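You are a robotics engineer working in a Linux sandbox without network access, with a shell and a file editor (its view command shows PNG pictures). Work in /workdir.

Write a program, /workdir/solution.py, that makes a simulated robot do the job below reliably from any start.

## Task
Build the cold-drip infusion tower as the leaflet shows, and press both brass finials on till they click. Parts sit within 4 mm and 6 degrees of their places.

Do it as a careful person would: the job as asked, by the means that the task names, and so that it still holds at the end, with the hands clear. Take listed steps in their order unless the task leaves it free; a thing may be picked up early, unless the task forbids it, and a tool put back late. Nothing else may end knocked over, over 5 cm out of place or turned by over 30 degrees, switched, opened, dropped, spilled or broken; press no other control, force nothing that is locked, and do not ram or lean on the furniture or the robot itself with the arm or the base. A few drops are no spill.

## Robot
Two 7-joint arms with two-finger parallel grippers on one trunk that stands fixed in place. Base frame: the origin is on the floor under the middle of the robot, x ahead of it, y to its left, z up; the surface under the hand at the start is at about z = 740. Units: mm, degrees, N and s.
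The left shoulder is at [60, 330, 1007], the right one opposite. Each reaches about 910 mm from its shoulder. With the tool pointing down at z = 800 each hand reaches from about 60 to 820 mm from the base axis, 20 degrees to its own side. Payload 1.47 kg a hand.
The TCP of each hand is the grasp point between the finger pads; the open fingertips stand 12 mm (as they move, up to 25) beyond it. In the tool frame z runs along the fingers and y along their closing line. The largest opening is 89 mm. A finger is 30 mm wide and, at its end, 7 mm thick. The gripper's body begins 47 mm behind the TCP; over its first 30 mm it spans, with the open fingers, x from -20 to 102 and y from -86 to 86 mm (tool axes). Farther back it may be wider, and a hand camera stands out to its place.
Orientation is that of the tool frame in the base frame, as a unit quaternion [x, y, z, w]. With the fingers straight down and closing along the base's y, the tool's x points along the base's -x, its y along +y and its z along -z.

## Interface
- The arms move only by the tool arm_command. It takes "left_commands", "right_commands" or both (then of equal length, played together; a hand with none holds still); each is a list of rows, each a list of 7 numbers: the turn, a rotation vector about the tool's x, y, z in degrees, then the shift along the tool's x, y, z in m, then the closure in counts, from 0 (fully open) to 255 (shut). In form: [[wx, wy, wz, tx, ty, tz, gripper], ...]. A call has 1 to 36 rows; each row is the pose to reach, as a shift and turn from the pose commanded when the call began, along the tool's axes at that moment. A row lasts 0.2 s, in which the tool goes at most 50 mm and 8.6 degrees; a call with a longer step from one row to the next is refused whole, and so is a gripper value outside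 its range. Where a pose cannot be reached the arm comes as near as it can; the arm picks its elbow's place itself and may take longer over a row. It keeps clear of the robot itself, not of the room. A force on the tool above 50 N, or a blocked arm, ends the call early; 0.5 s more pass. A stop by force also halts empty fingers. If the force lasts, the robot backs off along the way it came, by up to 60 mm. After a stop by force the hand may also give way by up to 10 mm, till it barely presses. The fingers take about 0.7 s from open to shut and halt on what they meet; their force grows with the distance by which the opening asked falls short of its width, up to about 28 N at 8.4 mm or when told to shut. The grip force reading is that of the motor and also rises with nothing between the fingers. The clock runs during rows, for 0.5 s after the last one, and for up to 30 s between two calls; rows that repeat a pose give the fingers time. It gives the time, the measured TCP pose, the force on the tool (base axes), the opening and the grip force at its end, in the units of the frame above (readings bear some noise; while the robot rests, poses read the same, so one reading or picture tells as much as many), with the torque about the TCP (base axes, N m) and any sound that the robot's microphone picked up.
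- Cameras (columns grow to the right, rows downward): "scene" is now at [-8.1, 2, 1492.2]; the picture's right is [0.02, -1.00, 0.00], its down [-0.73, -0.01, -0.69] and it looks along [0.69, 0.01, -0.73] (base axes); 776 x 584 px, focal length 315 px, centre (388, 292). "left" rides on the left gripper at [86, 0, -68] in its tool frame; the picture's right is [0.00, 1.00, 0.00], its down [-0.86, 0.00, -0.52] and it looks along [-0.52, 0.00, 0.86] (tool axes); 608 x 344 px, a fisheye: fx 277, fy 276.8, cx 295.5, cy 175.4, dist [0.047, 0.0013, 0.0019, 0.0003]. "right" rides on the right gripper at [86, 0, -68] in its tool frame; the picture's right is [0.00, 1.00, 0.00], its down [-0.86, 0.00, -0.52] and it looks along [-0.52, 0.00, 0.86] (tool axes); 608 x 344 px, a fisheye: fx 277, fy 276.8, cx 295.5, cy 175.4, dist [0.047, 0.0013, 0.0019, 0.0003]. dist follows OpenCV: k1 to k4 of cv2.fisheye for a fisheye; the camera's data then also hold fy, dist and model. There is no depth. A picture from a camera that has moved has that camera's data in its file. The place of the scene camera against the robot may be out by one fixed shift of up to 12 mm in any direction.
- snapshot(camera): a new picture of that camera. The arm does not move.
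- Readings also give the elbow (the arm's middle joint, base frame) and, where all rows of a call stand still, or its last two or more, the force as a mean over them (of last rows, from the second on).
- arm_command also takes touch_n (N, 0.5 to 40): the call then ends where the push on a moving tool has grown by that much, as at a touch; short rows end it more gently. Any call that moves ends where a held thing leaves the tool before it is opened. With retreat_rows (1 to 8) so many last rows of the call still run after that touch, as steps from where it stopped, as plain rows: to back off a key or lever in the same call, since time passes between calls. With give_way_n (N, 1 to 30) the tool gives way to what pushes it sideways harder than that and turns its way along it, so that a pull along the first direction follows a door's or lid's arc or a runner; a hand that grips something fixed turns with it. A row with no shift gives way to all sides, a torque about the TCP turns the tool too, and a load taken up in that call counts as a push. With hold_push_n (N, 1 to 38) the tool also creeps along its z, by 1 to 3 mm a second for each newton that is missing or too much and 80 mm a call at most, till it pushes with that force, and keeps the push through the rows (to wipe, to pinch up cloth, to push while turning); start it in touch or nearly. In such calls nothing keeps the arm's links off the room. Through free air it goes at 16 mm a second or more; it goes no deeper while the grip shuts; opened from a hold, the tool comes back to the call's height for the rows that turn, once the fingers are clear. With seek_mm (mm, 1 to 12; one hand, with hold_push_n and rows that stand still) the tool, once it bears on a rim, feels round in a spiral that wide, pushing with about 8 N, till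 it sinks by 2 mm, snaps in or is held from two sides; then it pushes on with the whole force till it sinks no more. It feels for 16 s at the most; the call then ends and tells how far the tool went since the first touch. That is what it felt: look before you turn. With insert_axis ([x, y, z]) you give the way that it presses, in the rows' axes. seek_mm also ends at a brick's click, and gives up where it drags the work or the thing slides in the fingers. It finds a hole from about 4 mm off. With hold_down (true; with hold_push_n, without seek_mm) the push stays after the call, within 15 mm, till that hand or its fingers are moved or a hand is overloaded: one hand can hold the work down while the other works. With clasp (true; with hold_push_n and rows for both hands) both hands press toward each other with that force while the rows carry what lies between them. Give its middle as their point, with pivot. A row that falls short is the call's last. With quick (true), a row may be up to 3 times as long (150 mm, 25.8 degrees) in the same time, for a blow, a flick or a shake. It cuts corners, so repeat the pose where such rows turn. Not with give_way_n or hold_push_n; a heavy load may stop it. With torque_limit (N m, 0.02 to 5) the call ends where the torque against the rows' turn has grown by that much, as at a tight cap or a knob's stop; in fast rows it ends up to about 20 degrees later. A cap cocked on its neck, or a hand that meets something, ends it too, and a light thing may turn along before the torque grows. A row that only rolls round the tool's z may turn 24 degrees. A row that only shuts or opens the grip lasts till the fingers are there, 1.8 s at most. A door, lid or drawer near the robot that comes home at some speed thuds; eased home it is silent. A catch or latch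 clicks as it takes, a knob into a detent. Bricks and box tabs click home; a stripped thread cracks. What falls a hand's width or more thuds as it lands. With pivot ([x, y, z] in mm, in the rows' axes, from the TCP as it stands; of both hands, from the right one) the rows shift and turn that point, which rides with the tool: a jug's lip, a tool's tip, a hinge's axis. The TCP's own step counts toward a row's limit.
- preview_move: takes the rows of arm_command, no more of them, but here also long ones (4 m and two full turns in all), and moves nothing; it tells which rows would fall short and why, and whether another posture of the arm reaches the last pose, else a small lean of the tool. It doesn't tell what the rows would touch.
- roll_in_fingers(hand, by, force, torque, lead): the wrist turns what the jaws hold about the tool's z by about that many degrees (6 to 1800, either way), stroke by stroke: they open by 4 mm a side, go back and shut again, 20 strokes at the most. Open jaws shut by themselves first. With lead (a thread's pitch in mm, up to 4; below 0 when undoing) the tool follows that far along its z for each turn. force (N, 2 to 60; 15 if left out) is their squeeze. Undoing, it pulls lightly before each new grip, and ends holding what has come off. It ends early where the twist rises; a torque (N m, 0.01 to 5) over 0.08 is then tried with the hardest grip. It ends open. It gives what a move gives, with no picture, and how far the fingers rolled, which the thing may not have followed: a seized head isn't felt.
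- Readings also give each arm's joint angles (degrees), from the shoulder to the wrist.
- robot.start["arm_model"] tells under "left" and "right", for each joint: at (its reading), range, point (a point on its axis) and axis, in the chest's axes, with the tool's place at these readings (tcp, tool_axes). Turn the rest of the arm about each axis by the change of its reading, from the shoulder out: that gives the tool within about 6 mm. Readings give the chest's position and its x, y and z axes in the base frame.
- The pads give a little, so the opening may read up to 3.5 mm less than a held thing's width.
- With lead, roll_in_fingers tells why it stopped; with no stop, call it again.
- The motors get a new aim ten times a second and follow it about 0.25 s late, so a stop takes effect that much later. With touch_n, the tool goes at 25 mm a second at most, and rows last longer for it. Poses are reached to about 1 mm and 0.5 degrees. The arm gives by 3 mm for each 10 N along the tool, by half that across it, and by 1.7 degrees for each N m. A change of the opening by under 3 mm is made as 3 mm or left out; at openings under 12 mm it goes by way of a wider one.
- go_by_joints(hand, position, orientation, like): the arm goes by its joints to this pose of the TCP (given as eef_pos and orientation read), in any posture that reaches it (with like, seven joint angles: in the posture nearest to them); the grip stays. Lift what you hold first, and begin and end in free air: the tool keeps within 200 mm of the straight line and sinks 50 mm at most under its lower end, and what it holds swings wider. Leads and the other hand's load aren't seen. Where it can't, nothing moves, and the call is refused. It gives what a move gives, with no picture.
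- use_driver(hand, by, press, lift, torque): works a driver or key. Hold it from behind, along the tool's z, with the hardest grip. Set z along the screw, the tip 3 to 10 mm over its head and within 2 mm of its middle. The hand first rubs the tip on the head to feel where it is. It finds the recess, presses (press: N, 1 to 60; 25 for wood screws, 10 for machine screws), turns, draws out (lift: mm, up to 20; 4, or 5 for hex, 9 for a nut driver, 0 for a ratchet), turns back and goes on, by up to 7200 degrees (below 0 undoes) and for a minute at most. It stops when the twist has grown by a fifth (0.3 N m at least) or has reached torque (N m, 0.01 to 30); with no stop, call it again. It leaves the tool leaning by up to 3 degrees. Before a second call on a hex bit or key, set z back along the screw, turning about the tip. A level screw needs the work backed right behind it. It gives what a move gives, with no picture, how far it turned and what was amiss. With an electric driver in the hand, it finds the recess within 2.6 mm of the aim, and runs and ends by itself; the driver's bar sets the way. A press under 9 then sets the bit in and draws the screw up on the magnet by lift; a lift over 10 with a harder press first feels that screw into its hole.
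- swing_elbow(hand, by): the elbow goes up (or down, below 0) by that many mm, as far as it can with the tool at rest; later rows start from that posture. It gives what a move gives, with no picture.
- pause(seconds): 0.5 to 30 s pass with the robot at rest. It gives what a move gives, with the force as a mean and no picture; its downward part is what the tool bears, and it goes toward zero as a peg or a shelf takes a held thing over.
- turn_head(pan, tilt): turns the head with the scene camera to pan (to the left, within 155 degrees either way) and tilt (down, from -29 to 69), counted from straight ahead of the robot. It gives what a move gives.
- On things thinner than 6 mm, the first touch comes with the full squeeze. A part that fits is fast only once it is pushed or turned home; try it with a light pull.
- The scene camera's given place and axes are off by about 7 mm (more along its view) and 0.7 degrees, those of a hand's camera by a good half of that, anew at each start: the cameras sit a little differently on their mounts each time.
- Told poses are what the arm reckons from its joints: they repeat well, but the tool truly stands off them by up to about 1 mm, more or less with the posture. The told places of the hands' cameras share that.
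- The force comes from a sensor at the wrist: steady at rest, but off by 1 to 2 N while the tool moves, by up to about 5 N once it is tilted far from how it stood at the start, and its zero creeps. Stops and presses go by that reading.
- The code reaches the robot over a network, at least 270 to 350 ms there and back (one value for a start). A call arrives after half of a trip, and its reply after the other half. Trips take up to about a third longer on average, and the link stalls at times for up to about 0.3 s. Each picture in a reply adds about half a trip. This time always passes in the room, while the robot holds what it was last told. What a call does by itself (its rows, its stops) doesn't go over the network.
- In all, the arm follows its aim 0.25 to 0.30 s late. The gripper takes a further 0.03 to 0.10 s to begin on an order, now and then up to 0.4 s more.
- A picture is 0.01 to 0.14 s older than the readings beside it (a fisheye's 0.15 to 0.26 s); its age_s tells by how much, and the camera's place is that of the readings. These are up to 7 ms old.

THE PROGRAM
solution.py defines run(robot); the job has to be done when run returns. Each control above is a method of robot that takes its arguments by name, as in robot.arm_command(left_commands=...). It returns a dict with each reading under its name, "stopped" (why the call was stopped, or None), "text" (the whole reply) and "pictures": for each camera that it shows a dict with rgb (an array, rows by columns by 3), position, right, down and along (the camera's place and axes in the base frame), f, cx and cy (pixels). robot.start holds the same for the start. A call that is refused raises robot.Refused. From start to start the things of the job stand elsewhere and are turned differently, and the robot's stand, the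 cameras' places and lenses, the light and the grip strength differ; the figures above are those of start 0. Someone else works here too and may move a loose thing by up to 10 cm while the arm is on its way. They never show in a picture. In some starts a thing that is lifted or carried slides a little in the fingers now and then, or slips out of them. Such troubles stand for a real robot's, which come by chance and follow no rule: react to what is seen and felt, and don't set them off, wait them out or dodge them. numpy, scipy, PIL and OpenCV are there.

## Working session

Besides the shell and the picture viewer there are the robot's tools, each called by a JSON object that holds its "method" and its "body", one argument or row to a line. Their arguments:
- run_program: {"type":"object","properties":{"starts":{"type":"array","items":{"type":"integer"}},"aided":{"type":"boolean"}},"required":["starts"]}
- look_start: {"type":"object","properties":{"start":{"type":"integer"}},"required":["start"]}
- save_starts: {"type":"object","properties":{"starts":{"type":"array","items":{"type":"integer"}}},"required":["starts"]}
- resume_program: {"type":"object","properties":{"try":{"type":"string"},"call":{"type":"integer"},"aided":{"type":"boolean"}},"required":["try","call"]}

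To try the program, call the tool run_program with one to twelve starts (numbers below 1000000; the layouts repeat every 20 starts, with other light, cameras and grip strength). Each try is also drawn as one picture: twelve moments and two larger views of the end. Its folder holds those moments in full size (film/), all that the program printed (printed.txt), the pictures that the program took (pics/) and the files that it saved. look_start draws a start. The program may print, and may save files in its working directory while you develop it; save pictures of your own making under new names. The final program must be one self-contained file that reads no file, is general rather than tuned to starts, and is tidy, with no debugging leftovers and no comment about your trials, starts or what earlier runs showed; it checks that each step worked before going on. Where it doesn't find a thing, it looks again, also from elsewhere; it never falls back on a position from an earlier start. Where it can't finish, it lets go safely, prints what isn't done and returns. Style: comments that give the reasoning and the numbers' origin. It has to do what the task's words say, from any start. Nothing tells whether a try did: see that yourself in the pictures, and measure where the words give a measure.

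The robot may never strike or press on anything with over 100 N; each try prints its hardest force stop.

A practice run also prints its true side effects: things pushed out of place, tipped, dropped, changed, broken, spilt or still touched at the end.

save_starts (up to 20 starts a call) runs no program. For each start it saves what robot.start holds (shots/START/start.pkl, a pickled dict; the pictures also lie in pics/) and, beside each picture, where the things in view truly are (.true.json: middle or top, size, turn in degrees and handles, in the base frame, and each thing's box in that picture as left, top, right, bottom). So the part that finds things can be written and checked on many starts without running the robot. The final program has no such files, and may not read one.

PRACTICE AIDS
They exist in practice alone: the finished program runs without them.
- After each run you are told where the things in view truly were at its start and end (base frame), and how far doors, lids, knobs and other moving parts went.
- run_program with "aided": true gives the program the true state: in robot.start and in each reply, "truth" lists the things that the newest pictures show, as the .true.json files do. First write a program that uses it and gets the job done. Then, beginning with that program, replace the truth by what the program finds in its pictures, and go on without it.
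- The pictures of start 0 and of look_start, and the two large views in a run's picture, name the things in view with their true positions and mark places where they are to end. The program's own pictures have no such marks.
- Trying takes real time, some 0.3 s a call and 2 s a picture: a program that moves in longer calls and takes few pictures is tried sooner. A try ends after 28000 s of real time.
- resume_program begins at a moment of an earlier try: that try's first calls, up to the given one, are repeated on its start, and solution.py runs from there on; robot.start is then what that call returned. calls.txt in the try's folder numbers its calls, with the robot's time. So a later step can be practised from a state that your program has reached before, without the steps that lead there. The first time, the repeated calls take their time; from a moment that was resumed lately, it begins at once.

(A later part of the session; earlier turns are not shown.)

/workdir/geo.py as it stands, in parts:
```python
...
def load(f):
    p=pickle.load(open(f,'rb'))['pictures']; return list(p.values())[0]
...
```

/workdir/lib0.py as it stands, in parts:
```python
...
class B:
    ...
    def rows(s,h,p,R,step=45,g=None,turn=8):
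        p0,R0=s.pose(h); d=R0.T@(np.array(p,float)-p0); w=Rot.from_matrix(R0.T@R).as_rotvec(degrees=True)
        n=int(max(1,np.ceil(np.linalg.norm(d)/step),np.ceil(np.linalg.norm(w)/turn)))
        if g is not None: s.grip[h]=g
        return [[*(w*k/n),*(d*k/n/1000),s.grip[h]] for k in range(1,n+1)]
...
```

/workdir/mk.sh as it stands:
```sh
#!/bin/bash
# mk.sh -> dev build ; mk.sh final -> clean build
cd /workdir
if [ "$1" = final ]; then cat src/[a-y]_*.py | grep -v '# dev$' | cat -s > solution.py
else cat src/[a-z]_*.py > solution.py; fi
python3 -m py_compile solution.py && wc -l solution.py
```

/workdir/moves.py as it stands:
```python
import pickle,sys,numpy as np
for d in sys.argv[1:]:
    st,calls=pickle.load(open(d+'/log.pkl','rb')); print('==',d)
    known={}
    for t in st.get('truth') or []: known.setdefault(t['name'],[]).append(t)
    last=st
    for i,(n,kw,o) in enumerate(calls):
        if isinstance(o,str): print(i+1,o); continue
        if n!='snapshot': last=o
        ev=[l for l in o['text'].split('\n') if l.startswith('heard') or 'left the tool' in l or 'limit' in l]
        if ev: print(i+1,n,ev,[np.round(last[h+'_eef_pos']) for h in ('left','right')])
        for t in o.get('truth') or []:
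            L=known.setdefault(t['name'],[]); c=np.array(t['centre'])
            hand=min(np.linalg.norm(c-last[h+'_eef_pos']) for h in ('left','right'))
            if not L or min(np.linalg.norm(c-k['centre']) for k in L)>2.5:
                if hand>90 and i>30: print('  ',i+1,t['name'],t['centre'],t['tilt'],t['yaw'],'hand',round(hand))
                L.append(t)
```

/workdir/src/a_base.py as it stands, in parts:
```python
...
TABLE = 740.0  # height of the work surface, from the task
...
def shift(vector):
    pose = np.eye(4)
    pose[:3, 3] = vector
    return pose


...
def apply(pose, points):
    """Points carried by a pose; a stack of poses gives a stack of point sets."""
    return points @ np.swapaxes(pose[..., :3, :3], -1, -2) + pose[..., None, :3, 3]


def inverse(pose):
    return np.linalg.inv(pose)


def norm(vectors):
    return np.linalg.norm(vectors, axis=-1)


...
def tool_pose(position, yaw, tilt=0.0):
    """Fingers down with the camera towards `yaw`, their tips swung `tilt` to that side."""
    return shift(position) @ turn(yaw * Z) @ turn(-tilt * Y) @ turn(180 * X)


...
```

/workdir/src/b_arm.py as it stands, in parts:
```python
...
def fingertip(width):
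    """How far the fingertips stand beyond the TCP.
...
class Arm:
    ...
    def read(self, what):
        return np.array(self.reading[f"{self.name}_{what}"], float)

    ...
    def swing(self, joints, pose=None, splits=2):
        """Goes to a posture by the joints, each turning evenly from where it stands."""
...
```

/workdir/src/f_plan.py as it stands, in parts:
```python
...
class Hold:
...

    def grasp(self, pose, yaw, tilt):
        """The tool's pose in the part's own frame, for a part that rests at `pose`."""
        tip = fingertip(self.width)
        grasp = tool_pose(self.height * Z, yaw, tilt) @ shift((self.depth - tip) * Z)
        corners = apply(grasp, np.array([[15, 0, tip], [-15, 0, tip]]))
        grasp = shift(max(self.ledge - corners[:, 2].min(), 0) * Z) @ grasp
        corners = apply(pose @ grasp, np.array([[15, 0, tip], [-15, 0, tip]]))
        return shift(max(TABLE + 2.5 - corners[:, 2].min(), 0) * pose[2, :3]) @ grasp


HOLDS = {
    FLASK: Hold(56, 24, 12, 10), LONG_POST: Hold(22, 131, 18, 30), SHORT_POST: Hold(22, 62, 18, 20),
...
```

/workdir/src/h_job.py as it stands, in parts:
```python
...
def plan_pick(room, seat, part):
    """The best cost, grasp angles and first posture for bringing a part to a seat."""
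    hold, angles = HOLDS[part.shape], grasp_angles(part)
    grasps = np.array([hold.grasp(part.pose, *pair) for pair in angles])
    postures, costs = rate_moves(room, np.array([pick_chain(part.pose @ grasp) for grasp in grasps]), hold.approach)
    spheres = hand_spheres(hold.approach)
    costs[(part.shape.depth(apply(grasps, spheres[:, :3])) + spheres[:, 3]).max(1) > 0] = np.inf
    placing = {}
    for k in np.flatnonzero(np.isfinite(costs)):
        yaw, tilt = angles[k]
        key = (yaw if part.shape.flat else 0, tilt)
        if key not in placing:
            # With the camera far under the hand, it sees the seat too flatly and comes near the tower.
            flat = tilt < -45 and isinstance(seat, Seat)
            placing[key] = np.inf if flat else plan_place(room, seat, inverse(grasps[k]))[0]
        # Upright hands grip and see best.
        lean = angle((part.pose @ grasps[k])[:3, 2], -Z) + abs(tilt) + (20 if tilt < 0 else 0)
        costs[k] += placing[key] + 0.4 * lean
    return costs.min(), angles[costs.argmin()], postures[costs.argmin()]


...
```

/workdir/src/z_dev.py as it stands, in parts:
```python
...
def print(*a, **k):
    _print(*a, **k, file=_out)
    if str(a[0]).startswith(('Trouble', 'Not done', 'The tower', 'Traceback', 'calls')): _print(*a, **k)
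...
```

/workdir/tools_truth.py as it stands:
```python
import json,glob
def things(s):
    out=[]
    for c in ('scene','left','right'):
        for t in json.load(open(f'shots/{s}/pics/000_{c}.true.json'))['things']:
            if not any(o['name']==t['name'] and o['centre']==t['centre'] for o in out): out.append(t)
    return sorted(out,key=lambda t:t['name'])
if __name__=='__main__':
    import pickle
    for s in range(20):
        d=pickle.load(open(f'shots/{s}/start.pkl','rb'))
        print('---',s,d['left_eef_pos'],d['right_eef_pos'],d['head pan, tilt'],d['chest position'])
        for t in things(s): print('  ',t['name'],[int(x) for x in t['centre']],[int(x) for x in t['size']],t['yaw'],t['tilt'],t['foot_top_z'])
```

{"method": "run_program", "body": {
  "starts": [40,41,42,43,44,45,46,47,48,49],
  "aided": true
}}

```text
start 40: the program ran to its end; ended at 1012 s after 404 calls; force stops 0; side effects: none; picture: runs/020_start40/film.png
truly, at the start (base frame, mm): tower base middle [564.0, -40.0, 753.0], turned -88.0 degrees; long post middle [679.0, 235.0, 832.0], turned -83.0 degrees; short post middle [690.0, 136.0, 801.0], turned -83.0 degrees; ring shelf middle [425.0, 235.0, 746.0], turned -80.0 degrees; long post middle [684.0, 186.0, 832.0], turned -83.0 degrees; short post middle [696.0, 86.0, 801.0], turned -83.0 degrees; ring shelf middle [568.0, 363.0, 746.0], turned -77.0 degrees; infusion chamber middle [685.0, -231.0, 808.0], turned -91.0 degrees; steel filter middle [581.0, -188.0, 783.0], turned -160.0 degrees; drip reservoir middle [706.0, -7.0, 784.0], turned -15.0 degrees; wooden lid middle [560.0, -276.0, 753.0], turned 81.0 degrees; catch flask middle [453.0, -246.0, 773.0], turned -146.0 degrees; brass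 finial middle [406.0, -27.0, 751.0], turned -162.0 degrees; brass finial middle [559.0, 135.0, 751.0], turned 170.0 degrees; post holder middle [687.0, 161.0, 753.0], turned -83.0 degrees
truly, at the end (base frame, mm): tower base middle [564.0, -40.0, 753.0], turned -88.0 degrees; long post middle [562.0, 24.0, 832.0], turned -51.0 degrees; short post middle [566.0, -103.0, 947.0], turned -157.0 degrees; ring shelf middle [564.0, -40.0, 894.0], turned -88.0 degrees; long post middle [566.0, -104.0, 832.0], turned -112.0 degrees; short post middle [562.0, 24.0, 947.0], turned -51.0 degrees; ring shelf middle [564.0, -40.0, 978.0], turned 92.0 degrees; infusion chamber middle [564.0, -40.0, 876.0], turned -74.0 degrees; steel filter middle [564.0, -40.0, 889.0], turned -159.0 degrees; drip reservoir middle [673.0, -49.0, 784.0], turned -64.0 degrees; wooden lid middle [560.0, -276.0, 753.0], turned 81.0 degrees; catch flask middle [564.0, -39.0, 790.0], turned -101.0 degrees; brass finial middle [562.0, 24.0, 1001.0], turned -148.0 degrees; brass finial middle [566.0, -103.0, 1001.0], turned -26.0 degrees; anise extract bottle middle [458.0, -550.0, 784.0], turned -96.0 degrees
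Trouble: no grasp brings the drip reservoir to its place.
Trouble: no grasp brings the drip reservoir to its place.
Trouble: no grasp brings the drip reservoir to its place.
Trouble: no grasp brings the drip reservoir to its place.
Trouble: no grasp brings the drip reservoir to its place.
Trouble: no grasp brings the drip reservoir to its place.
Not done: drip reservoir, wooden lid.
calls 404 cpu 710

start 41: the program ran to its end; ended at 592 s after 273 calls; force stops 0; side effects: none; picture: runs/020_start41/film.png
truly, at the start (base frame, mm): tower base middle [577.0, -7.0, 753.0], turned -85.0 degrees; long post middle [678.0, 357.0, 832.0], turned -91.0 degrees; short post middle [676.0, 257.0, 801.0], turned -91.0 degrees; ring shelf middle [420.0, 287.0, 746.0], turned 93.0 degrees; long post middle [677.0, 307.0, 832.0], turned -91.0 degrees; short post middle [675.0, 207.0, 801.0], turned -91.0 degrees; ring shelf middle [559.0, 216.0, 746.0], turned -96.0 degrees; infusion chamber middle [653.0, -180.0, 808.0], turned -128.0 degrees; steel filter middle [374.0, 117.0, 783.0], turned -6.0 degrees; drip reservoir middle [778.0, -306.0, 785.0], turned -159.0 degrees; wooden lid middle [427.0, -2.0, 753.0], turned -67.0 degrees; catch flask middle [441.0, -285.0, 773.0], turned 145.0 degrees; brass finial middle [443.0, 110.0, 751.0], turned 0.0 degrees; brass finial middle [682.0, 36.0, 751.0], turned 19.0 degrees; post holder middle [677.0, 282.0, 753.0], turned -91.0 degrees; glassware holder middle [626.0, -215.0, 757.0], turned -128.0 degrees
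truly, at the end (base frame, mm): tower base middle [577.0, -7.0, 753.0], turned -85.0 degrees; long post middle [582.0, -70.0, 832.0], turned -132.0 degrees; short post middle [572.0, 57.0, 947.0], turned -41.0 degrees; ring shelf middle [577.0, -6.0, 894.0], turned 95.0 degrees; long post middle [572.0, 57.0, 832.0], turned -41.0 degrees; short post middle [582.0, -70.0, 947.0], turned -161.0 degrees; ring shelf middle [578.0, -7.0, 978.0], turned 95.0 degrees; infusion chamber middle [577.0, -7.0, 876.0], turned -107.0 degrees; steel filter middle [578.0, -7.0, 889.0], turned -32.0 degrees; drip reservoir middle [578.0, -7.0, 981.0], turned -125.0 degrees; wooden lid middle [578.0, -7.0, 1032.0], turned -2.0 degrees; catch flask middle [577.0, -6.0, 790.0], turned -179.0 degrees; brass finial middle [572.0, 57.0, 1001.0], turned -26.0 degrees; brass finial middle [582.0, -70.0, 1001.0], turned -165.0 degrees; anise extract bottle middle [458.0, -500.0, 784.0], turned -96.0 degrees
The tower is built.
calls 273 cpu 86

start 42: the program ran to its end; ended at 945 s after 375 calls; force stops 0; side effects: tw finial0 on the floor; picture: runs/020_start42/film.png
truly, at the start (base frame, mm): tower base middle [502.0, -28.0, 753.0], turned 99.0 degrees; long post middle [629.0, 336.0, 832.0], turned -98.0 degrees; short post middle [614.0, 237.0, 801.0], turned -98.0 degrees; ring shelf middle [359.0, 211.0, 746.0], turned -89.0 degrees; long post middle [621.0, 287.0, 832.0], turned -98.0 degrees; short post middle [607.0, 188.0, 801.0], turned -98.0 degrees; ring shelf middle [518.0, 181.0, 746.0], turned -90.0 degrees; infusion chamber middle [618.0, -240.0, 808.0], turned -90.0 degrees; steel filter middle [510.0, -259.0, 783.0], turned 5.0 degrees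; drip reservoir middle [728.0, -337.0, 784.0], turned -14.0 degrees; wooden lid middle [478.0, -350.0, 753.0], turned 136.0 degrees; catch flask middle [430.0, -226.0, 773.0], turned 84.0 degrees; brass finial middle [375.0, -303.0, 751.0], turned 157.0 degrees; brass finial middle [390.0, 61.0, 751.0], turned -39.0 degrees; glassware holder middle [618.0, -285.0, 757.0], turned -90.0 degrees; anise extract bottle middle [408.0, -550.0, 784.0], turned -96.0 degrees
truly, at the end (base frame, mm): tower base middle [502.0, -28.0, 753.0], turned 99.0 degrees; long post middle [492.0, 35.0, 832.0], turned 165.0 degrees; short post middle [492.0, 35.0, 947.0], turned -59.0 degrees; ring shelf middle [503.0, -27.0, 978.0], turned -81.0 degrees; long post middle [513.0, -91.0, 833.0], turned -150.0 degrees; short post middle [513.0, -90.0, 948.0], turned -135.0 degrees; ring shelf middle [502.0, -28.0, 894.0], turned -81.0 degrees; infusion chamber middle [502.0, -27.0, 876.0], turned -66.0 degrees; steel filter middle [501.0, -27.0, 889.0], turned 30.0 degrees; drip reservoir middle [728.0, -337.0, 784.0], turned -14.0 degrees; wooden lid middle [478.0, -350.0, 753.0], turned 136.0 degrees; catch flask middle [502.0, -28.0, 790.0], turned 109.0 degrees; brass finial middle [492.0, 35.0, 1001.0], turned -6.0 degrees; anise extract bottle middle [408.0, -550.0, 784.0], turned -96.0 degrees
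Trouble: the finial has slipped out of the fingers.
Trouble: no grasp brings the finial to its place.
Trouble: no grasp brings the finial to its place.
Trouble: no grasp brings the finial to its place.
Trouble: no grasp brings the finial to its place.
Trouble: no grasp brings the finial to its place.
Not done: finial, drip reservoir, wooden lid.
calls 375 cpu 393

start 43: the program ran to its end; ended at 627 s after 274 calls; force stops 0; side effects: none; picture: runs/020_start43/film.png
truly, at the start (base frame, mm): tower base middle [557.0, 48.0, 753.0], turned 179.0 degrees; long post middle [688.0, 309.0, 832.0], turned -98.0 degrees; short post middle [674.0, 210.0, 801.0], turned -98.0 degrees; ring shelf middle [429.0, 329.0, 746.0], turned -93.0 degrees; long post middle [681.0, 259.0, 832.0], turned -98.0 degrees; short post middle [666.0, 160.0, 801.0], turned -98.0 degrees; ring shelf middle [621.0, 447.0, 746.0], turned -55.0 degrees; infusion chamber middle [608.0, -133.0, 808.0], turned -86.0 degrees; steel filter middle [701.0, 66.0, 783.0], turned 77.0 degrees; drip reservoir middle [855.0, -89.0, 784.0], turned -127.0 degrees; wooden lid middle [417.0, -221.0, 753.0], turned 116.0 degrees; catch flask middle [482.0, -119.0, 773.0], turned 161.0 degrees; brass finial middle [401.0, 102.0, 751.0], turned -77.0 degrees; brass finial middle [395.0, -64.0, 751.0], turned -10.0 degrees; glassware holder middle [611.0, -177.0, 757.0], turned -86.0 degrees; post holder middle [677.0, 235.0, 753.0], turned -98.0 degrees
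truly, at the end (base frame, mm): tower base middle [557.0, 48.0, 753.0], turned 179.0 degrees; long post middle [621.0, 47.0, 832.0], turned 171.0 degrees; short post middle [621.0, 47.0, 947.0], turned 156.0 degrees; ring shelf middle [557.0, 47.0, 978.0], turned 179.0 degrees; long post middle [493.0, 49.0, 833.0], turned -114.0 degrees; short post middle [493.0, 49.0, 947.0], turned 141.0 degrees; ring shelf middle [557.0, 48.0, 894.0], turned 179.0 degrees; infusion chamber middle [558.0, 48.0, 876.0], turned -71.0 degrees; steel filter middle [558.0, 48.0, 889.0], turned 61.0 degrees; drip reservoir middle [557.0, 47.0, 981.0], turned -99.0 degrees; wooden lid middle [558.0, 47.0, 1032.0], turned 145.0 degrees; catch flask middle [557.0, 48.0, 790.0], turned 115.0 degrees; brass finial middle [493.0, 49.0, 1001.0], turned -135.0 degrees; brass finial middle [621.0, 47.0, 1001.0], turned -16.0 degrees; anise extract bottle middle [458.0, -400.0, 784.0], turned -96.0 degrees; raspberry concentrate bottle middle [458.0, -490.0, 784.0], turned -83.0 degrees
The tower is built.
calls 274 cpu 97

start 44: the program ran to its end; ended at 673 s after 306 calls; force stops 0; side effects: none; picture: runs/020_start44/film.png
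truly, at the start (base frame, mm): tower base middle [587.0, 76.0, 753.0], turned -160.0 degrees; long post middle [641.0, 418.0, 832.0], turned -96.0 degrees; short post middle [631.0, 319.0, 801.0], turned -96.0 degrees; ring shelf middle [397.0, 242.0, 746.0], turned -80.0 degrees; long post middle [636.0, 368.0, 832.0], turned -96.0 degrees; short post middle [626.0, 269.0, 801.0], turned -96.0 degrees; ring shelf middle [507.0, 300.0, 746.0], turned -92.0 degrees; infusion chamber middle [614.0, -153.0, 808.0], turned -90.0 degrees; steel filter middle [397.0, -282.0, 783.0], turned 39.0 degrees; drip reservoir middle [812.0, -166.0, 784.0], turned 35.0 degrees; wooden lid middle [478.0, -125.0, 753.0], turned -130.0 degrees; catch flask middle [479.0, -258.0, 773.0], turned -180.0 degrees; brass finial middle [338.0, -31.0, 751.0], turned 74.0 degrees; brass finial middle [400.0, -169.0, 751.0], turned 179.0 degrees; glassware holder middle [614.0, -198.0, 757.0], turned -90.0 degrees; post holder middle [634.0, 344.0, 753.0], turned -96.0 degrees
truly, at the end (base frame, mm): tower base middle [587.0, 76.0, 753.0], turned -160.0 degrees; long post middle [647.0, 99.0, 832.0], turned 179.0 degrees; short post middle [646.0, 99.0, 947.0], turned 180.0 degrees; ring shelf middle [587.0, 76.0, 978.0], turned -159.0 degrees; long post middle [527.0, 54.0, 832.0], turned -120.0 degrees; short post middle [527.0, 54.0, 947.0], turned -105.0 degrees; ring shelf middle [587.0, 76.0, 894.0], turned -159.0 degrees; infusion chamber middle [587.0, 77.0, 876.0], turned -70.0 degrees; steel filter middle [588.0, 77.0, 889.0], turned 173.0 degrees; drip reservoir middle [586.0, 76.0, 981.0], turned 56.0 degrees; wooden lid middle [586.0, 76.0, 1032.0], turned -109.0 degrees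; catch flask middle [587.0, 77.0, 790.0], turned -160.0 degrees; brass finial middle [527.0, 54.0, 1001.0], turned 126.0 degrees; brass finial middle [646.0, 99.0, 1001.0], turned -168.0 degrees; anise extract bottle middle [408.0, -450.0, 784.0], turned -96.0 degrees; peach concentrate bottle middle [498.0, -450.0, 784.0], turned -87.0 degrees
Trouble: the fingers did not close on the steel filter.
The tower is built.
calls 306 cpu 112

start 45: the program ran to its end; ended at 1097 s after 491 calls; force stops 0; side effects: none; picture: runs/020_start45/film.png
truly, at the start (base frame, mm): tower base middle [484.0, -26.0, 753.0], turned -91.0 degrees; long post middle [554.0, 266.0, 832.0], turned -101.0 degrees; short post middle [536.0, 168.0, 801.0], turned -101.0 degrees; ring shelf middle [382.0, 268.0, 746.0], turned 116.0 degrees; long post middle [545.0, 217.0, 832.0], turned -101.0 degrees; short post middle [527.0, 119.0, 801.0], turned -101.0 degrees; ring shelf middle [334.0, 10.0, 746.0], turned 85.0 degrees; infusion chamber middle [554.0, -203.0, 808.0], turned -77.0 degrees; steel filter middle [347.0, -139.0, 783.0], turned -41.0 degrees; drip reservoir middle [342.0, -252.0, 784.0], turned -107.0 degrees; wooden lid middle [384.0, -372.0, 753.0], turned -11.0 degrees; catch flask middle [549.0, -435.0, 773.0], turned -158.0 degrees; brass finial middle [462.0, -191.0, 751.0], turned 124.0 degrees; brass finial middle [588.0, -102.0, 751.0], turned -28.0 degrees; post holder middle [541.0, 192.0, 753.0], turned -101.0 degrees; glassware holder middle [564.0, -247.0, 757.0], turned -77.0 degrees
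truly, at the end (base frame, mm): tower base middle [484.0, -26.0, 753.0], turned -91.0 degrees; long post middle [483.0, -90.0, 832.0], turned -131.0 degrees; short post middle [485.0, 38.0, 947.0], turned -132.0 degrees; ring shelf middle [484.0, -26.0, 978.0], turned 89.0 degrees; long post middle [485.0, 38.0, 832.0], turned -56.0 degrees; short post middle [483.0, -90.0, 947.0], turned -131.0 degrees; ring shelf middle [484.0, -26.0, 894.0], turned 89.0 degrees; infusion chamber middle [484.0, -26.0, 876.0], turned -62.0 degrees; steel filter middle [484.0, -26.0, 889.0], turned -27.0 degrees; drip reservoir middle [484.0, -27.0, 981.0], turned -78.0 degrees; wooden lid middle [485.0, -27.0, 1032.0], turned 33.0 degrees; catch flask middle [484.0, -26.0, 790.0], turned -129.0 degrees; brass finial middle [485.0, 38.0, 1001.0], turned 63.0 degrees; brass finial middle [483.0, -90.0, 1001.0], turned -29.0 degrees; anise extract bottle middle [358.0, -550.0, 784.0], turned -96.0 degrees; peach concentrate bottle middle [448.0, -550.0, 784.0], turned -87.0 degrees
Trouble: the right arm has no clear way.
Trouble: the left arm has no clear way.
Trouble: no grasp brings the finial to its place.
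Trouble: no grasp brings the finial to its place.
Trouble: the left arm has no clear way.
The tower is built.
calls 491 cpu 350

start 46: the program ran to its end; ended at 571 s after 272 calls; force stops 0; side effects: none; picture: runs/020_start46/film.png
truly, at the start (base frame, mm): tower base middle [594.0, 10.0, 753.0], turned -92.0 degrees; long post middle [748.0, 384.0, 832.0], turned -90.0 degrees; short post middle [748.0, 284.0, 801.0], turned -90.0 degrees; ring shelf middle [483.0, 368.0, 746.0], turned 117.0 degrees; long post middle [748.0, 334.0, 832.0], turned -90.0 degrees; short post middle [748.0, 234.0, 801.0], turned -90.0 degrees; ring shelf middle [660.0, 276.0, 746.0], turned 89.0 degrees; infusion chamber middle [695.0, -197.0, 808.0], turned -80.0 degrees; steel filter middle [538.0, 185.0, 783.0], turned -160.0 degrees; drip reservoir middle [769.0, 76.0, 784.0], turned -50.0 degrees; wooden lid middle [485.0, -307.0, 753.0], turned 42.0 degrees; catch flask middle [507.0, -182.0, 773.0], turned 178.0 degrees; brass finial middle [461.0, -99.0, 751.0], turned 97.0 degrees; brass finial middle [608.0, -134.0, 751.0], turned 46.0 degrees; glassware holder middle [702.0, -241.0, 757.0], turned -80.0 degrees; post holder middle [748.0, 309.0, 753.0], turned -90.0 degrees
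truly, at the end (base frame, mm): tower base middle [594.0, 10.0, 753.0], turned -92.0 degrees; long post middle [592.0, -54.0, 832.0], turned -137.0 degrees; short post middle [596.0, 74.0, 947.0], turned -47.0 degrees; ring shelf middle [594.0, 10.0, 894.0], turned 88.0 degrees; long post middle [596.0, 74.0, 832.0], turned -62.0 degrees; short post middle [592.0, -54.0, 947.0], turned -107.0 degrees; ring shelf middle [594.0, 10.0, 978.0], turned 88.0 degrees; infusion chamber middle [595.0, 10.0, 876.0], turned -37.0 degrees; steel filter middle [594.0, 9.0, 889.0], turned -177.0 degrees; drip reservoir middle [594.0, 10.0, 981.0], turned -21.0 degrees; wooden lid middle [594.0, 9.0, 1032.0], turned 71.0 degrees; catch flask middle [594.0, 10.0, 790.0], turned -139.0 degrees; brass finial middle [592.0, -54.0, 1001.0], turned 132.0 degrees; brass finial middle [596.0, 74.0, 1001.0], turned 76.0 degrees; anise extract bottle middle [508.0, -500.0, 784.0], turned -96.0 degrees
The tower is built.
calls 272 cpu 85

start 47: the program ran to its end; ended at 693 s after 307 calls; force stops 0; side effects: none; picture: runs/020_start47/film.png
truly, at the start (base frame, mm): tower base middle [688.0, -41.0, 753.0], turned -5.0 degrees; long post middle [763.0, 233.0, 832.0], turned -102.0 degrees; short post middle [743.0, 135.0, 801.0], turned -102.0 degrees; ring shelf middle [549.0, 130.0, 746.0], turned 95.0 degrees; long post middle [753.0, 184.0, 832.0], turned -102.0 degrees; short post middle [733.0, 86.0, 801.0], turned -102.0 degrees; ring shelf middle [573.0, 356.0, 746.0], turned 70.0 degrees; infusion chamber middle [701.0, -298.0, 808.0], turned -96.0 degrees; steel filter middle [462.0, -11.0, 783.0], turned 2.0 degrees; drip reservoir middle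 [807.0, -402.0, 785.0], turned -69.0 degrees; wooden lid middle [533.0, -374.0, 753.0], turned 62.0 degrees; catch flask middle [533.0, -269.0, 773.0], turned 159.0 degrees; brass finial middle [686.0, -180.0, 751.0], turned -100.0 degrees; brass finial middle [476.0, -134.0, 751.0], turned -90.0 degrees; glassware holder middle [696.0, -343.0, 757.0], turned -96.0 degrees; peach concentrate bottle middle [598.0, -550.0, 784.0], turned -87.0 degrees
truly, at the end (base frame, mm): tower base middle [688.0, -41.0, 753.0], turned -5.0 degrees; long post middle [752.0, -46.0, 832.0], turned -107.0 degrees; short post middle [752.0, -46.0, 947.0], turned 163.0 degrees; ring shelf middle [689.0, -41.0, 894.0], turned -5.0 degrees; long post middle [624.0, -35.0, 832.0], turned -61.0 degrees; short post middle [624.0, -35.0, 947.0], turned -77.0 degrees; ring shelf middle [688.0, -41.0, 978.0], turned -5.0 degrees; infusion chamber middle [688.0, -39.0, 876.0], turned -72.0 degrees; steel filter middle [689.0, -40.0, 889.0], turned -19.0 degrees; drip reservoir middle [687.0, -41.0, 981.0], turned -44.0 degrees; wooden lid middle [687.0, -41.0, 1032.0], turned 28.0 degrees; catch flask middle [687.0, -41.0, 790.0], turned 167.0 degrees; brass finial middle [624.0, -35.0, 1001.0], turned 115.0 degrees; brass finial middle [752.0, -46.0, 1001.0], turned 10.0 degrees
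Trouble: the finial is not on its pin.
The tower is built.
calls 307 cpu 98

start 48: the program ran to its end; ended at 284 s after 181 calls; force stops 0; side effects: none; picture: runs/020_start48/film.png
truly, at the start (base frame, mm): tower base middle [496.0, 31.0, 753.0], turned 2.0 degrees; long post middle [623.0, 287.0, 832.0], turned -73.0 degrees; short post middle [651.0, 192.0, 801.0], turned -73.0 degrees; ring shelf middle [384.0, 197.0, 746.0], turned 97.0 degrees; long post middle [637.0, 239.0, 832.0], turned -73.0 degrees; short post middle [666.0, 144.0, 801.0], turned -73.0 degrees; ring shelf middle [515.0, 193.0, 746.0], turned -85.0 degrees; infusion chamber middle [650.0, -226.0, 808.0], turned -86.0 degrees; steel filter middle [420.0, -417.0, 783.0], turned 109.0 degrees; drip reservoir middle [405.0, -222.0, 785.0], turned 130.0 degrees; wooden lid middle [660.0, -1.0, 753.0], turned 30.0 degrees; catch flask middle [494.0, -154.0, 773.0], turned -4.0 degrees; brass finial middle [358.0, -24.0, 751.0], turned 81.0 degrees; brass finial middle [409.0, -128.0, 751.0], turned -154.0 degrees; glassware holder middle [653.0, -271.0, 757.0], turned -86.0 degrees; infusion tower leaflet middle [843.0, -159.0, 873.0], turned -84.0 degrees
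truly, at the end (base frame, mm): tower base middle [496.0, 31.0, 753.0], turned 2.0 degrees; long post middle [623.0, 287.0, 832.0], turned -73.0 degrees; short post middle [651.0, 192.0, 801.0], turned -73.0 degrees; ring shelf middle [384.0, 197.0, 746.0], turned 97.0 degrees; long post middle [637.0, 239.0, 832.0], turned -73.0 degrees; short post middle [666.0, 144.0, 801.0], turned -73.0 degrees; ring shelf middle [515.0, 193.0, 746.0], turned -85.0 degrees; infusion chamber middle [650.0, -226.0, 808.0], turned -86.0 degrees; steel filter middle [420.0, -417.0, 783.0], turned 109.0 degrees; drip reservoir middle [405.0, -222.0, 785.0], turned 130.0 degrees; wooden lid middle [660.0, -1.0, 753.0], turned 30.0 degrees; catch flask middle [494.0, -154.0, 773.0], turned -4.0 degrees; brass finial middle [358.0, -24.0, 751.0], turned 81.0 degrees; brass finial middle [409.0, -128.0, 751.0], turned -154.0 degrees; anise extract bottle middle [408.0, -550.0, 784.0], turned -96.0 degrees
Trouble: the tower's base is not to be seen.
Trouble: the tower's base is not to be seen.
Trouble: the tower's base is not to be seen.
Trouble: the tower's base is not to be seen.
Trouble: the tower's base is not to be seen.
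Trouble: the tower's base is not to be seen.
Not done: base, catch flask, long post, long post, ring shelf, infusion chamber, steel filter, short post, short post, ring shelf, finial, finial, drip reservoir, wooden lid.
calls 181 cpu 16

start 49: the program ran to its end; ended at 886 s after 382 calls; force stops 0; side effects: tw finial0 on the floor; picture: runs/020_start49/film.png
truly, at the start (base frame, mm): tower base middle [487.0, -15.0, 753.0], turned 147.0 degrees; long post middle [601.0, 280.0, 832.0], turned -96.0 degrees; short post middle [591.0, 180.0, 801.0], turned -96.0 degrees; ring shelf middle [406.0, 205.0, 746.0], turned -42.0 degrees; long post middle [596.0, 230.0, 832.0], turned -96.0 degrees; short post middle [585.0, 130.0, 801.0], turned -96.0 degrees; ring shelf middle [394.0, 402.0, 746.0], turned 155.0 degrees; infusion chamber middle [600.0, -232.0, 808.0], turned -100.0 degrees; steel filter middle [383.0, -319.0, 783.0], turned 91.0 degrees; drip reservoir middle [708.0, -304.0, 784.0], turned 27.0 degrees; wooden lid middle [460.0, -220.0, 753.0], turned -18.0 degrees; catch flask middle [459.0, -444.0, 773.0], turned -115.0 degrees; brass finial middle [296.0, 2.0, 751.0], turned -131.0 degrees; brass finial middle [288.0, -173.0, 751.0], turned 51.0 degrees; post holder middle [593.0, 205.0, 753.0], turned -96.0 degrees; glassware holder middle [592.0, -276.0, 757.0], turned -100.0 degrees
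truly, at the end (base frame, mm): tower base middle [487.0, -15.0, 753.0], turned 147.0 degrees; long post middle [541.0, -50.0, 833.0], turned -144.0 degrees; short post middle [433.0, 20.0, 947.0], turned -54.0 degrees; ring shelf middle [487.0, -15.0, 894.0], turned -33.0 degrees; long post middle [433.0, 20.0, 832.0], turned -54.0 degrees; short post middle [540.0, -49.0, 948.0], turned -158.0 degrees; ring shelf middle [487.0, -14.0, 978.0], turned 147.0 degrees; infusion chamber middle [487.0, -15.0, 876.0], turned -77.0 degrees; steel filter middle [486.0, -16.0, 889.0], turned 134.0 degrees; drip reservoir middle [708.0, -304.0, 784.0], turned 27.0 degrees; wooden lid middle [460.0, -220.0, 753.0], turned -18.0 degrees; catch flask middle [487.0, -14.0, 790.0], turned -57.0 degrees; brass finial middle [433.0, 20.0, 1001.0], turned 83.0 degrees; anise extract bottle middle [358.0, -550.0, 784.0], turned -96.0 degrees; peach concentrate bottle middle [448.0, -550.0, 784.0], turned -87.0 degrees
Trouble: the finial has slipped out of the fingers.
Trouble: the finial is not where it was seen.
Trouble: no grasp brings the finial to its place.
Trouble: no grasp brings the finial to its place.
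Trouble: the finial is not where it was seen.
Trouble: the finial is not where it was seen.
Not done: finial, drip reservoir, wooden lid.
calls 382 cpu 279
```

```bash
cd /workdir
python3 moves.py runs/020_start4[0-9] | cut -c1-200; for s in 42 49; do echo == $s; awk '/PICK finial/{f=1} f' runs/020_start$s/dev.txt | cut -c1-200 | head -42; done
```

```text
== runs/020_start40
215 arm_command ['heard: snap'] [array([ 564.,   23., 1042.]), array([ 310., -330., 1140.])]
243 arm_command ['heard: snap'] [array([ 309.,  330., 1140.]), array([ 568., -104., 1042.])]
   248 drip reservoir [673.0, -49.0, 784.0] 180 -64.0 hand 119
== runs/020_start41
210 arm_command ['heard: snap'] [array([ 573.,   55., 1042.]), array([ 309., -330., 1140.])]
238 arm_command ['heard: snap'] [array([ 309.,  330., 1140.]), array([ 584.,  -72., 1042.])]
   242 extracts sign [689.0, -545.0, 766.0] 0 -90.0 hand 293
== runs/020_start42
183 go_by_joints ['heard: thud', 'stopped (right hand): the held thing left the tool; the commanded pose is now the measured one'] [array([ 311.,  330., 1144.]), array([ 402., -102., 1081.])]
   183 brass finial [228.0, -554.0, 503.0] 30 -180.0 hand 754
184 arm_command ['heard: thud, thud'] [array([ 310.,  330., 1140.]), array([ 402., -104., 1081.])]
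   184 brass finial [247.0, -472.0, 12.0] 96 50.0 hand 1141
   185 brass finial [247.0, -468.0, 11.0] 89 45.0 hand 1139
242 arm_command ['heard: snap'] [array([ 310.,  330., 1140.]), array([ 493.,   36., 1042.])]
   308 concentrates sign [597.0, -595.0, 766.0] 0 -90.0 hand 92
   308 extracts sign [639.0, -595.0, 766.0] 0 -90.0 hand 104
   373 lime extract bottle [498.0, -640.0, 784.0] 0 -86.0 hand 103
== runs/020_start43
209 arm_command ['heard: snap'] [array([ 628.,   42., 1045.]), array([ 310., -330., 1140.])]
238 arm_command ['heard: snap'] [array([ 495.,   48., 1041.]), array([ 310., -330., 1140.])]
== runs/020_start44
   232 raspberry concentrate bottle [408.0, -540.0, 784.0] 0 -83.0 hand 425
241 arm_command ['heard: snap'] [array([ 655.,   95., 1045.]), array([ 310., -330., 1140.])]
270 arm_command ['heard: snap'] [array([ 529.,   53., 1042.]), array([ 309., -330., 1140.])]
== runs/020_start45
   33 concentrates sign [547.0, -595.0, 766.0] 0 -90.0 hand 165
   33 extracts sign [589.0, -595.0, 766.0] 0 -90.0 hand 166
214 arm_command ['heard: snap'] [array([ 309.,  330., 1140.]), array([ 487.,   38., 1042.])]
   230 brass finial [586.0, -82.0, 751.0] 89 -25.0 hand 99
   231 brass finial [590.0, -34.0, 751.0] 89 -26.0 hand 138
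456 arm_command ['heard: snap'] [array([ 310.,  330., 1140.]), array([ 485.,  -90., 1042.])]
== runs/020_start46
   44 infusion tower leaflet [953.0, 38.0, 873.0] 0 -97.0 hand 385
204 arm_command ['heard: snap'] [array([ 598.,   74., 1042.]), array([ 310., -330., 1140.])]
235 arm_command ['heard: snap'] [array([ 310.,  330., 1140.]), array([ 593.,  -55., 1041.])]
== runs/020_start47
206 arm_command ['heard: snap'] [array([ 309.,  330., 1140.]), array([ 629.,  -33., 1044.])]
272 arm_command ['heard: snap'] [array([ 310.,  330., 1140.]), array([ 750.,  -48., 1046.])]
   277 extracts sign [739.0, -595.0, 766.0] 0 -90.0 hand 227
== runs/020_start48
== runs/020_start49
   120 long post [542.0, -48.0, 833.0] 2 -144.0 hand 132
   136 steel filter [487.0, -17.0, 889.0] 0 134.0 hand 102
180 arm_command ['stopped in row 6 (right hand): the held thing left the tool; the commanded pose is now the measured one'] [array([ 310.,  330., 1141.]), array([286.,   9., 817.])]
   180 brass finial [132.0, 70.0, 429.0] 83 103.0 hand 422
181 arm_command ['heard: thud, thud, thud'] [array([ 310.,  330., 1141.]), array([286.,   9., 817.])]
   181 brass finial [-105.0, 240.0, 11.0] 89 118.0 hand 925
   216 concentrates sign [547.0, -595.0, 766.0] 0 -90.0 hand 94
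   216 extracts sign [589.0, -595.0, 766.0] 0 -90.0 hand 103
277 arm_command ['heard: snap'] [array([ 310.,  330., 1140.]), array([ 432.,   20., 1041.])]
   346 lime extract bottle [448.0, -640.0, 784.0] 0 -86.0 hand 94
== 42
PICK finial right 114.0 [-0. 65.] [ 10.   0.  10. 141. -20.  57. -32.] call 173
   look 0.79 moved [ 1.2 -0.   0. ] False err[-0.1 -0.7  0.1] lean 88.9/89
   near 0.75 moved [ 0.1 -0.3  0. ] err[ 0.  -1.1  0.2] lean 88.9/89 False
   grip 22.8 [ 0.4  0.1  0.8  0.4 -0.4  0.2]
PLACE 56.0 0 [   4.    6.   10.  115.   69.   73. -117.] call 181
    route right 2 short 0 ends [25. 25.]
Trouble: the finial has slipped out of the fingers.
    route left 2 short 0 ends [25.  11.1]
   base 0.7 err[-0.4  0.1  0. ] lean 0.0/0 dyaw 0.1
   tower catch flask 0.47 err[-0.3  0.3  3.2] lean 1.1/0
   tower long post 0.78 err[-0.1 -0.5  1.4] lean 0.4/0
   tower long post 0.7 err[-0.6 -0.5  1.4] lean 0.5/0
   tower ring shelf 0.53 err[-0.2 -0.5  0.8] lean 0.4/0 dyaw -0.0
   tower infusion chamber 0.47 err[-0.7  0.2  1. ] lean 0.2/0
   tower steel filter 0.47 err[-0.1  0.4  0.3] lean 0.6/0
   tower short post 0.57 err[0.2 0.3 0.3] lean 0.1/0
   tower short post 0.56 err[-0.8  0.1  0.7] lean 0.3/0
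   tower ring shelf 0.69 err[-1.  -0.2  0.8] lean 0.2/0 dyaw 0.4
  survey wooden lid [0.52, 0.23, 0.2] [True] err[-0.1 -0.   0.7] lean 0.1/0
  survey finial [0.43, 0.43, 0.41] [True] err[-0.8 -0.3  0. ] lean 89.0/89
  survey finial [0.2, 0.18, 0.16] [] err[ 230.2 -273.3    5.5] lean 0.0/89 (old)
  survey drip reservoir [0.19, 0.1, 0.08] [True] err[-0.6 -0.6  0.8] lean 0.3/0
PICK finial left 124.0 [ 0. 60.] [ 47.  12.  10. 129. -37.  55. -46.] call 216
    route left 2 short 0 ends [25. 25.]
   look 0.79 moved [-0.6 -1.1 -0. ] False err[-1.5 -1.4  0. ] lean 88.2/89
   near 0.61 moved [-0.6 -0.5 -0. ] err[-2.1 -1.9 -0. ] lean 89.6/89 False
   grip 22.8 [ 0.7  1.4  0.4 -1.  -0.1  0.7]
PLACE 59.0 165 [  -4.    0.   10.  120.   65.   76. -117.] call 225
    route left 2 short 0 ends [25. 25.]
   held 0.61 [-0.   0.  -0.1 -0.4  0.9  0.1] before err[-0.1  0.1  2.2] lean 0.1/1 after err[-1.   0.3  1.8] lean 0.0/1
   base 0.72 err[-0.4  1.7  0. ] lean 0.0/0 dyaw 1.0
   on ring shelf 0.73 err[-1.1 -0.5 -0. ] lean 0.0/0 dyaw 0.5
   over (0, 0) [-0.6 -0.5  0.7] 
   down 1.6 True [ 0.1 -0.1  0.7] 22.8 []
   set 0.65 [-0.3 -1.1 -0.   0.6 -0.5  0.6] err[-0.3 -0.   1.1] lean 1.1/0
PRESS right 16.0 [45  0] [33. 19. 10. 74. -3. 88. -3.] call 233
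   base 0.65 err[-0.3  0.1  0. ] lean 0.0/0 dyaw 0.6
   on ring shelf 0.8 err[-0.7 -0.7 -0. ] lean 0.0/0 dyaw 0.1
   finial 0.84 err[ 0.4 -0.4  0.8] lean 0.0/0
   push 0.7 [0. 0. 0.] []
   push 5.5 [ 0.3  0.2 -0.2] []
   push 10.4 [-0.1 -0.2 -0.4] []
== 49
PICK finial right 116.0 [ 0. 65.] [ 60.   9.  10. 132. -31.  52. -48.] call 171
    route right 2 short 0 ends [25. 25.]
   look 0.9 moved [-0.4 -0.1 -0.1] False err[-0.6 -1.   0.2] lean 88.1/89
   near 0.83 moved [-0.7  0.6  0.4] err[-1.3 -0.4  0.6] lean 89.1/89 False
   grip 22.7 [-0.1  1.  -0.5 -0.6  0.3 -0.3]
Trouble: the finial has slipped out of the fingers.
    route right 2 short 0 ends [25. 25.]
    route left 2 short 0 ends [25.  15.2]
   base 0.61 err[-0.7 -0.2 -0. ] lean 0.0/0 dyaw 0.2
   tower catch flask 0.42 err[-0.6 -1.5  1.2] lean 0.8/0
   tower long post 0.78 err[ 0.9 -0.4  1.6] lean 0.6/0
   tower long post 0.59 err[ 0.2 -0.3  0.9] lean 1.0/0
   tower ring shelf 0.5 err[-0.3  0.1  0.4] lean 0.7/0 dyaw 0.4
   tower infusion chamber 0.48 err[-0.6 -0.5  1.5] lean 0.2/0
   tower steel filter 0.41 err[ 0.1 -0.6  0.4] lean 1.2/0
   tower short post 0.51 err[ 0.9 -0.8  0.4] lean 0.5/0
   tower short post 0.45 err[-1.  -0.1  0.1] lean 0.1/0
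   tower ring shelf 0.64 err[-0.3 -0.5  0.6] lean 0.1/0 dyaw 0.1
  survey wooden lid [0.52, 0.22, 0.19] [True] err[-1.1  0.5  0.7] lean 0.1/0
  survey finial [0.46, 0.45, 0.45] [True] err[-0.8  0.6  0.4] lean 88.9/89
  survey finial [0.2, 0.16, 0.14] [] err[ 254.5 -467.8    5.5] lean 0.0/89 (old)
  survey drip reservoir [0.17, 0.07, 0.03] [True] err[-1.7  0.7  0.8] lean 0.2/0
PICK finial right 151.0 [285 -15] [-45.  41.  10.  80.   3.  71.  37.] call 214
   look 0.29 moved [-1.6 -5.1 -0. ] False err[ 252.9 -473.     5.5] lean 0.1/89 (old)
Trouble: the finial is not where it was seen.
   base 0.61 err[-1.  -0.2  0. ] lean 0.0/0 dyaw 0.2
   tower catch flask 0.43 err[-1.2 -0.7  1.9] lean 1.5/0
   tower long post 0.67 err[ 0.3 -0.8  1.7] lean 0.7/0
   tower long post 0.71 err[0.4 0.4 1.5] lean 0.6/0
   tower ring shelf 0.51 err[-0.4 -0.2  0.8] lean 0.3/0 dyaw 0.2
   tower infusion chamber 0.47 err[-0.5 -0.4  1.3] lean 0.2/0
   tower steel filter 0.39 err[ 0.6 -1.9  0.3] lean 2.5/0
   tower short post 0.51 err[ 0.3 -0.4  0.5] lean 0.4/0
   tower short post 0.49 err[ 0.  -0.9  0.2] lean 1.2/0
   tower ring shelf 0.62 err[-0.  -0.6  0.8] lean 0.2/0 dyaw 0.2
  survey wooden lid [0.52, 0.21, 0.2] [True] err[-0.8  0.1  0.7] lean 0.1/0
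  survey finial [0.38, 0.36, 0.3] [True] err[-1.  -0.2  0.1] lean 89.0/89
  survey finial [0.15, 0.15, 0.11] [] err[ 253.2 -387.2    5.5] lean 0.1/89 (old)
  survey drip reservoir [0.19, 0.06, 0.06] [True] err[-1.5  0.6  0.8] lean 0.0/0
PICK finial right 115.0 [285  10] [-32.  17.  10. 120. -18.  38.  66.] call 248
   look 0.44 moved [-102.7   27.1   -9.8] True err[ 150.5 -360.    -4.3] lean 7.1/89 (old)
PICK finial right 125.0 [ 0. 65.] [  5.  -9.  10. 152.  25.  55.  35.] call 251
```

```bash
cd /workdir && cat > slides.py <<'E'
import pickle,sys,numpy as np
from scipy.spatial.transform import Rotation as R
np.set_printoptions(precision=1,suppress=True,linewidth=200)
for d in sys.argv[1:]:
    st,calls=pickle.load(open(d+'/log.pkl','rb')); last=st; held={}; seen=[]; out=[]
    def pose(o,h): return np.array(o[h+'_eef_pos']),R.from_quat(o[h+'_orientation']).as_matrix()
    for i,(n,kw,o) in enumerate(calls):
        if isinstance(o,str): continue
        if n!='snapshot': last=o
        T=o.get('truth') or []
        for h in ('left','right'):
            p,M=pose(last,h); w=last[h+'_width']; rows=kw.get(h+'_commands')
            if rows and rows[-1][6]==255 and h not in held and w>5:
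                t=min(T or seen,key=lambda t:np.linalg.norm(np.array(t['centre'])-p)); held[h]=[t['name'],M.T@(np.array(t['centre'])-p),t['tilt'],i+1,w,np.zeros(3)]
            elif rows and rows[-1][6]!=255 and h in held: del held[h]
            elif h in held:
                nm,c0,t0,i0,w0,prev=held[h]; c=[t for t in T if t['name']==nm]
                if w<3: out.append(f'   {i+1} {nm} OUT  (grasp {i0})'); del held[h]; continue
                if c:
                    t=min(c,key=lambda t:np.linalg.norm(np.array(t['centre'])-p)); dl=M.T@(np.array(t['centre'])-p)-c0
                    if 1.9<np.linalg.norm(dl-prev)<60: out.append(f'   {i+1} {n[:4]} {nm} grasp {i0} tool {dl-prev} world {M@(dl-prev)} tilt {t0}->{t["tilt"]} w {w0}->{w} z {p[2]:.0f}'); held[h][5]=dl
        if T: seen=T
    print(d); print('\n'.join(out))
E
python3 slides.py runs/019_start* runs/020_start*
```

```text
runs/019_start20
   231 snap brass finial grasp 181 tool [-0.7  0.2 -1.8] world [ 0.7 -1.5  0.9] tilt 88->49 w 22.8->22.8 z 1043
runs/019_start21

runs/019_start34
   107 go_b infusion chamber grasp 105 tool [-0.4 -0.4  4.6] world [-0.5  0.2 -4.6] tilt 0->0 w 51.2->50.8 z 1083
runs/019_start37
   138 snap short post grasp 134 tool [-1.9  0.3 -0.5] world [-1.9  0.6  0.2] tilt 1->1 w 21.2->21.2 z 1007
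runs/020_start40

runs/020_start41
   178 arm_ ring shelf grasp 173 tool [-1.9 -0.6  0.2] world [ 1.4  1.5 -0.2] tilt 0->1 w 75.2->75.2 z 1020
runs/020_start42
   183 brass finial OUT  (grasp 180)
runs/020_start43

runs/020_start44

runs/020_start45
   273 snap brass finial grasp 270 tool [-2.8  0.  -0.6] world [ 1.1  2.3 -1.4] tilt 89->89 w 22.8->22.8 z 815
   274 arm_ brass finial grasp 270 tool [ 2.3 -0.3  1.2] world [-0.9 -2.4  0.7] tilt 89->89 w 22.8->22.8 z 796
runs/020_start46

runs/020_start47
   86 go_b ring shelf grasp 83 tool [ 0.2 -0.1  2.5] world [ 0.7  0.4 -2.4] tilt 0->2 w 75.2->74.4 z 961
   102 snap infusion chamber grasp 98 tool [-0.1  1.9  0.4] world [ 0.8 -1.8 -0.4] tilt 0->1 w 51.6->51.6 z 1026
   103 arm_ infusion chamber grasp 98 tool [ 0.2 -2.6 -0.1] world [-0.9  2.4  0.1] tilt 0->1 w 51.6->51.6 z 1007
runs/020_start48

runs/020_start49
   180 brass finial OUT  (grasp 179)
```

```bash
cd /workdir && python3 - <<'E'
p='src/f_plan.py'; s=open(p).read()
a=s.index('    def grasp(self, pose, yaw, tilt):'); b=s.index('HOLDS = {')
s=s[:a]+'''    def bite(self, grasp):
        """How far within the pads' edges the part is gripped; a shallow grip won't outlast a slide."""
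        x, _, z = apply(inverse(grasp), self.height * Z)[0]
        return round(min(fingertip(self.width) - z, 15 - abs(x), self.depth), 1)

    def grasp(self, pose, yaw, tilt):
        """The tool's pose in the part's own frame, for a part that rests at `pose`."""
        tip, grasps = fingertip(self.width), []
        corners = np.array([[15, 0, tip], [-15, 0, tip]])
        # Leaning fingers reach lowest with one corner, so they may do better off their middle.
        for aside in (0, 4, -4, 8, -8):
            grasp = tool_pose(self.height * Z, yaw, tilt) @ shift([aside, 0, self.depth - tip])
            grasp = shift(max(self.ledge - apply(grasp, corners)[:, 2].min(), 0) * Z) @ grasp
            grasps.append(shift(max(TABLE + 1.5 - apply(pose @ grasp, corners)[:, 2].min(), 0) * pose[2, :3]) @ grasp)
        return max(grasps, key=self.bite)


'''+s[b:]
open(p,'w').write(s)
p='src/h_job.py'; s=open(p).read()
s=s.replace("costs[k] += placing[key] + 0.4 * lean","costs[k] += placing[key] + 0.4 * lean + 20 * (hold.depth - hold.bite(grasps[k]))")
open(p,'w').write(s)
E
./mk.sh; ls runs/020_start49/ck_* runs/020_start42/ck_* | tr '\n' ' '; echo /workdir/runs/020_start49/ck_0171.pkl > resume.txt; timeout 500 python3 t9.py 2 9 0 1
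```

```text
1643 solution.py
runs/020_start42/ck_0000.pkl runs/020_start42/ck_0045.pkl runs/020_start42/ck_0061.pkl runs/020_start42/ck_0078.pkl runs/020_start42/ck_0094.pkl runs/020_start42/ck_0110.pkl runs/020_start42/ck_0126.pkl runs/020_start42/ck_0141.pkl runs/020_start42/ck_0157.pkl runs/020_start42/ck_0173.pkl runs/020_start42/ck_0183.pkl runs/020_start42/ck_0233.pkl runs/020_start42/ck_0244.pkl runs/020_start42/ck_0276.pkl runs/020_start42/ck_0309.pkl runs/020_start42/ck_0341.pkl runs/020_start49/ck_0000.pkl runs/020_start49/ck_0045.pkl runs/020_start49/ck_0061.pkl runs/020_start49/ck_0077.pkl runs/020_start49/ck_0093.pkl runs/020_start49/ck_0108.pkl runs/020_start49/ck_0123.pkl runs/020_start49/ck_0139.pkl runs/020_start49/ck_0155.pkl runs/020_start49/ck_0171.pkl runs/020_start49/ck_0180.pkl runs/020_start49/ck_0217.pkl runs/020_start49/ck_0267.pkl runs/020_start49/ck_0279.pkl runs/020_start49/ck_0310.pkl runs/020_start49/ck_0347.pkl 2 26 r86/0 l97/0 l91/0 r53/0 r57/0 r103/0 l97/0 l92/0 l68/0 l135/90 r147/90 r43/0 r55/0
9 30 r81/0 l98/0 l92/0 r53/0 r58/0 r115/0 l97/0 l92/0 l64/0 l134/90 r124/90 r44/0 r56/0
0 26 r83/0 l97/0 l92/0 r53/0 r57/0 r105/0 l104/10 l92/0 l86/0 r124/90 l127/90 l93/10 r56/0
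1 27 r86/0 l98/0 l101/0 l48/0 r58/0 r103/0 l106/10 l92/0 l59/0 l129/90 r233/-40 r54/10 r75/0
```

```bash
cd /workdir && python3 - <<'E'
p='src/f_plan.py'; s=open(p).read()
s=s.replace('''    def bite(self, grasp):
        """How far within the pads' edges the part is gripped; a shallow grip won't outlast a slide."""
        x, _, z = apply(inverse(grasp), self.height * Z)[0]
        return round(min(fingertip(self.width) - z, 15 - abs(x), self.depth), 1)
''','''    def shallowness(self, grasp):
        """How much too near to the pads' edges the part is gripped; a slide would lose it."""
        x, _, z = apply(inverse(grasp), self.height * Z)[0]
        return round(max(self.depth - (fingertip(self.width) - z), abs(x) - 5, 0), 1)
''').replace("return max(grasps, key=self.bite)","return min(grasps, key=self.shallowness)")
open(p,'w').write(s)
p='src/h_job.py'; s=open(p).read()
s=s.replace("20 * (hold.depth - hold.bite(grasps[k]))","20 * hold.shallowness(grasps[k])")
open(p,'w').write(s)
E
./mk.sh
```

```text
1643 solution.py
```

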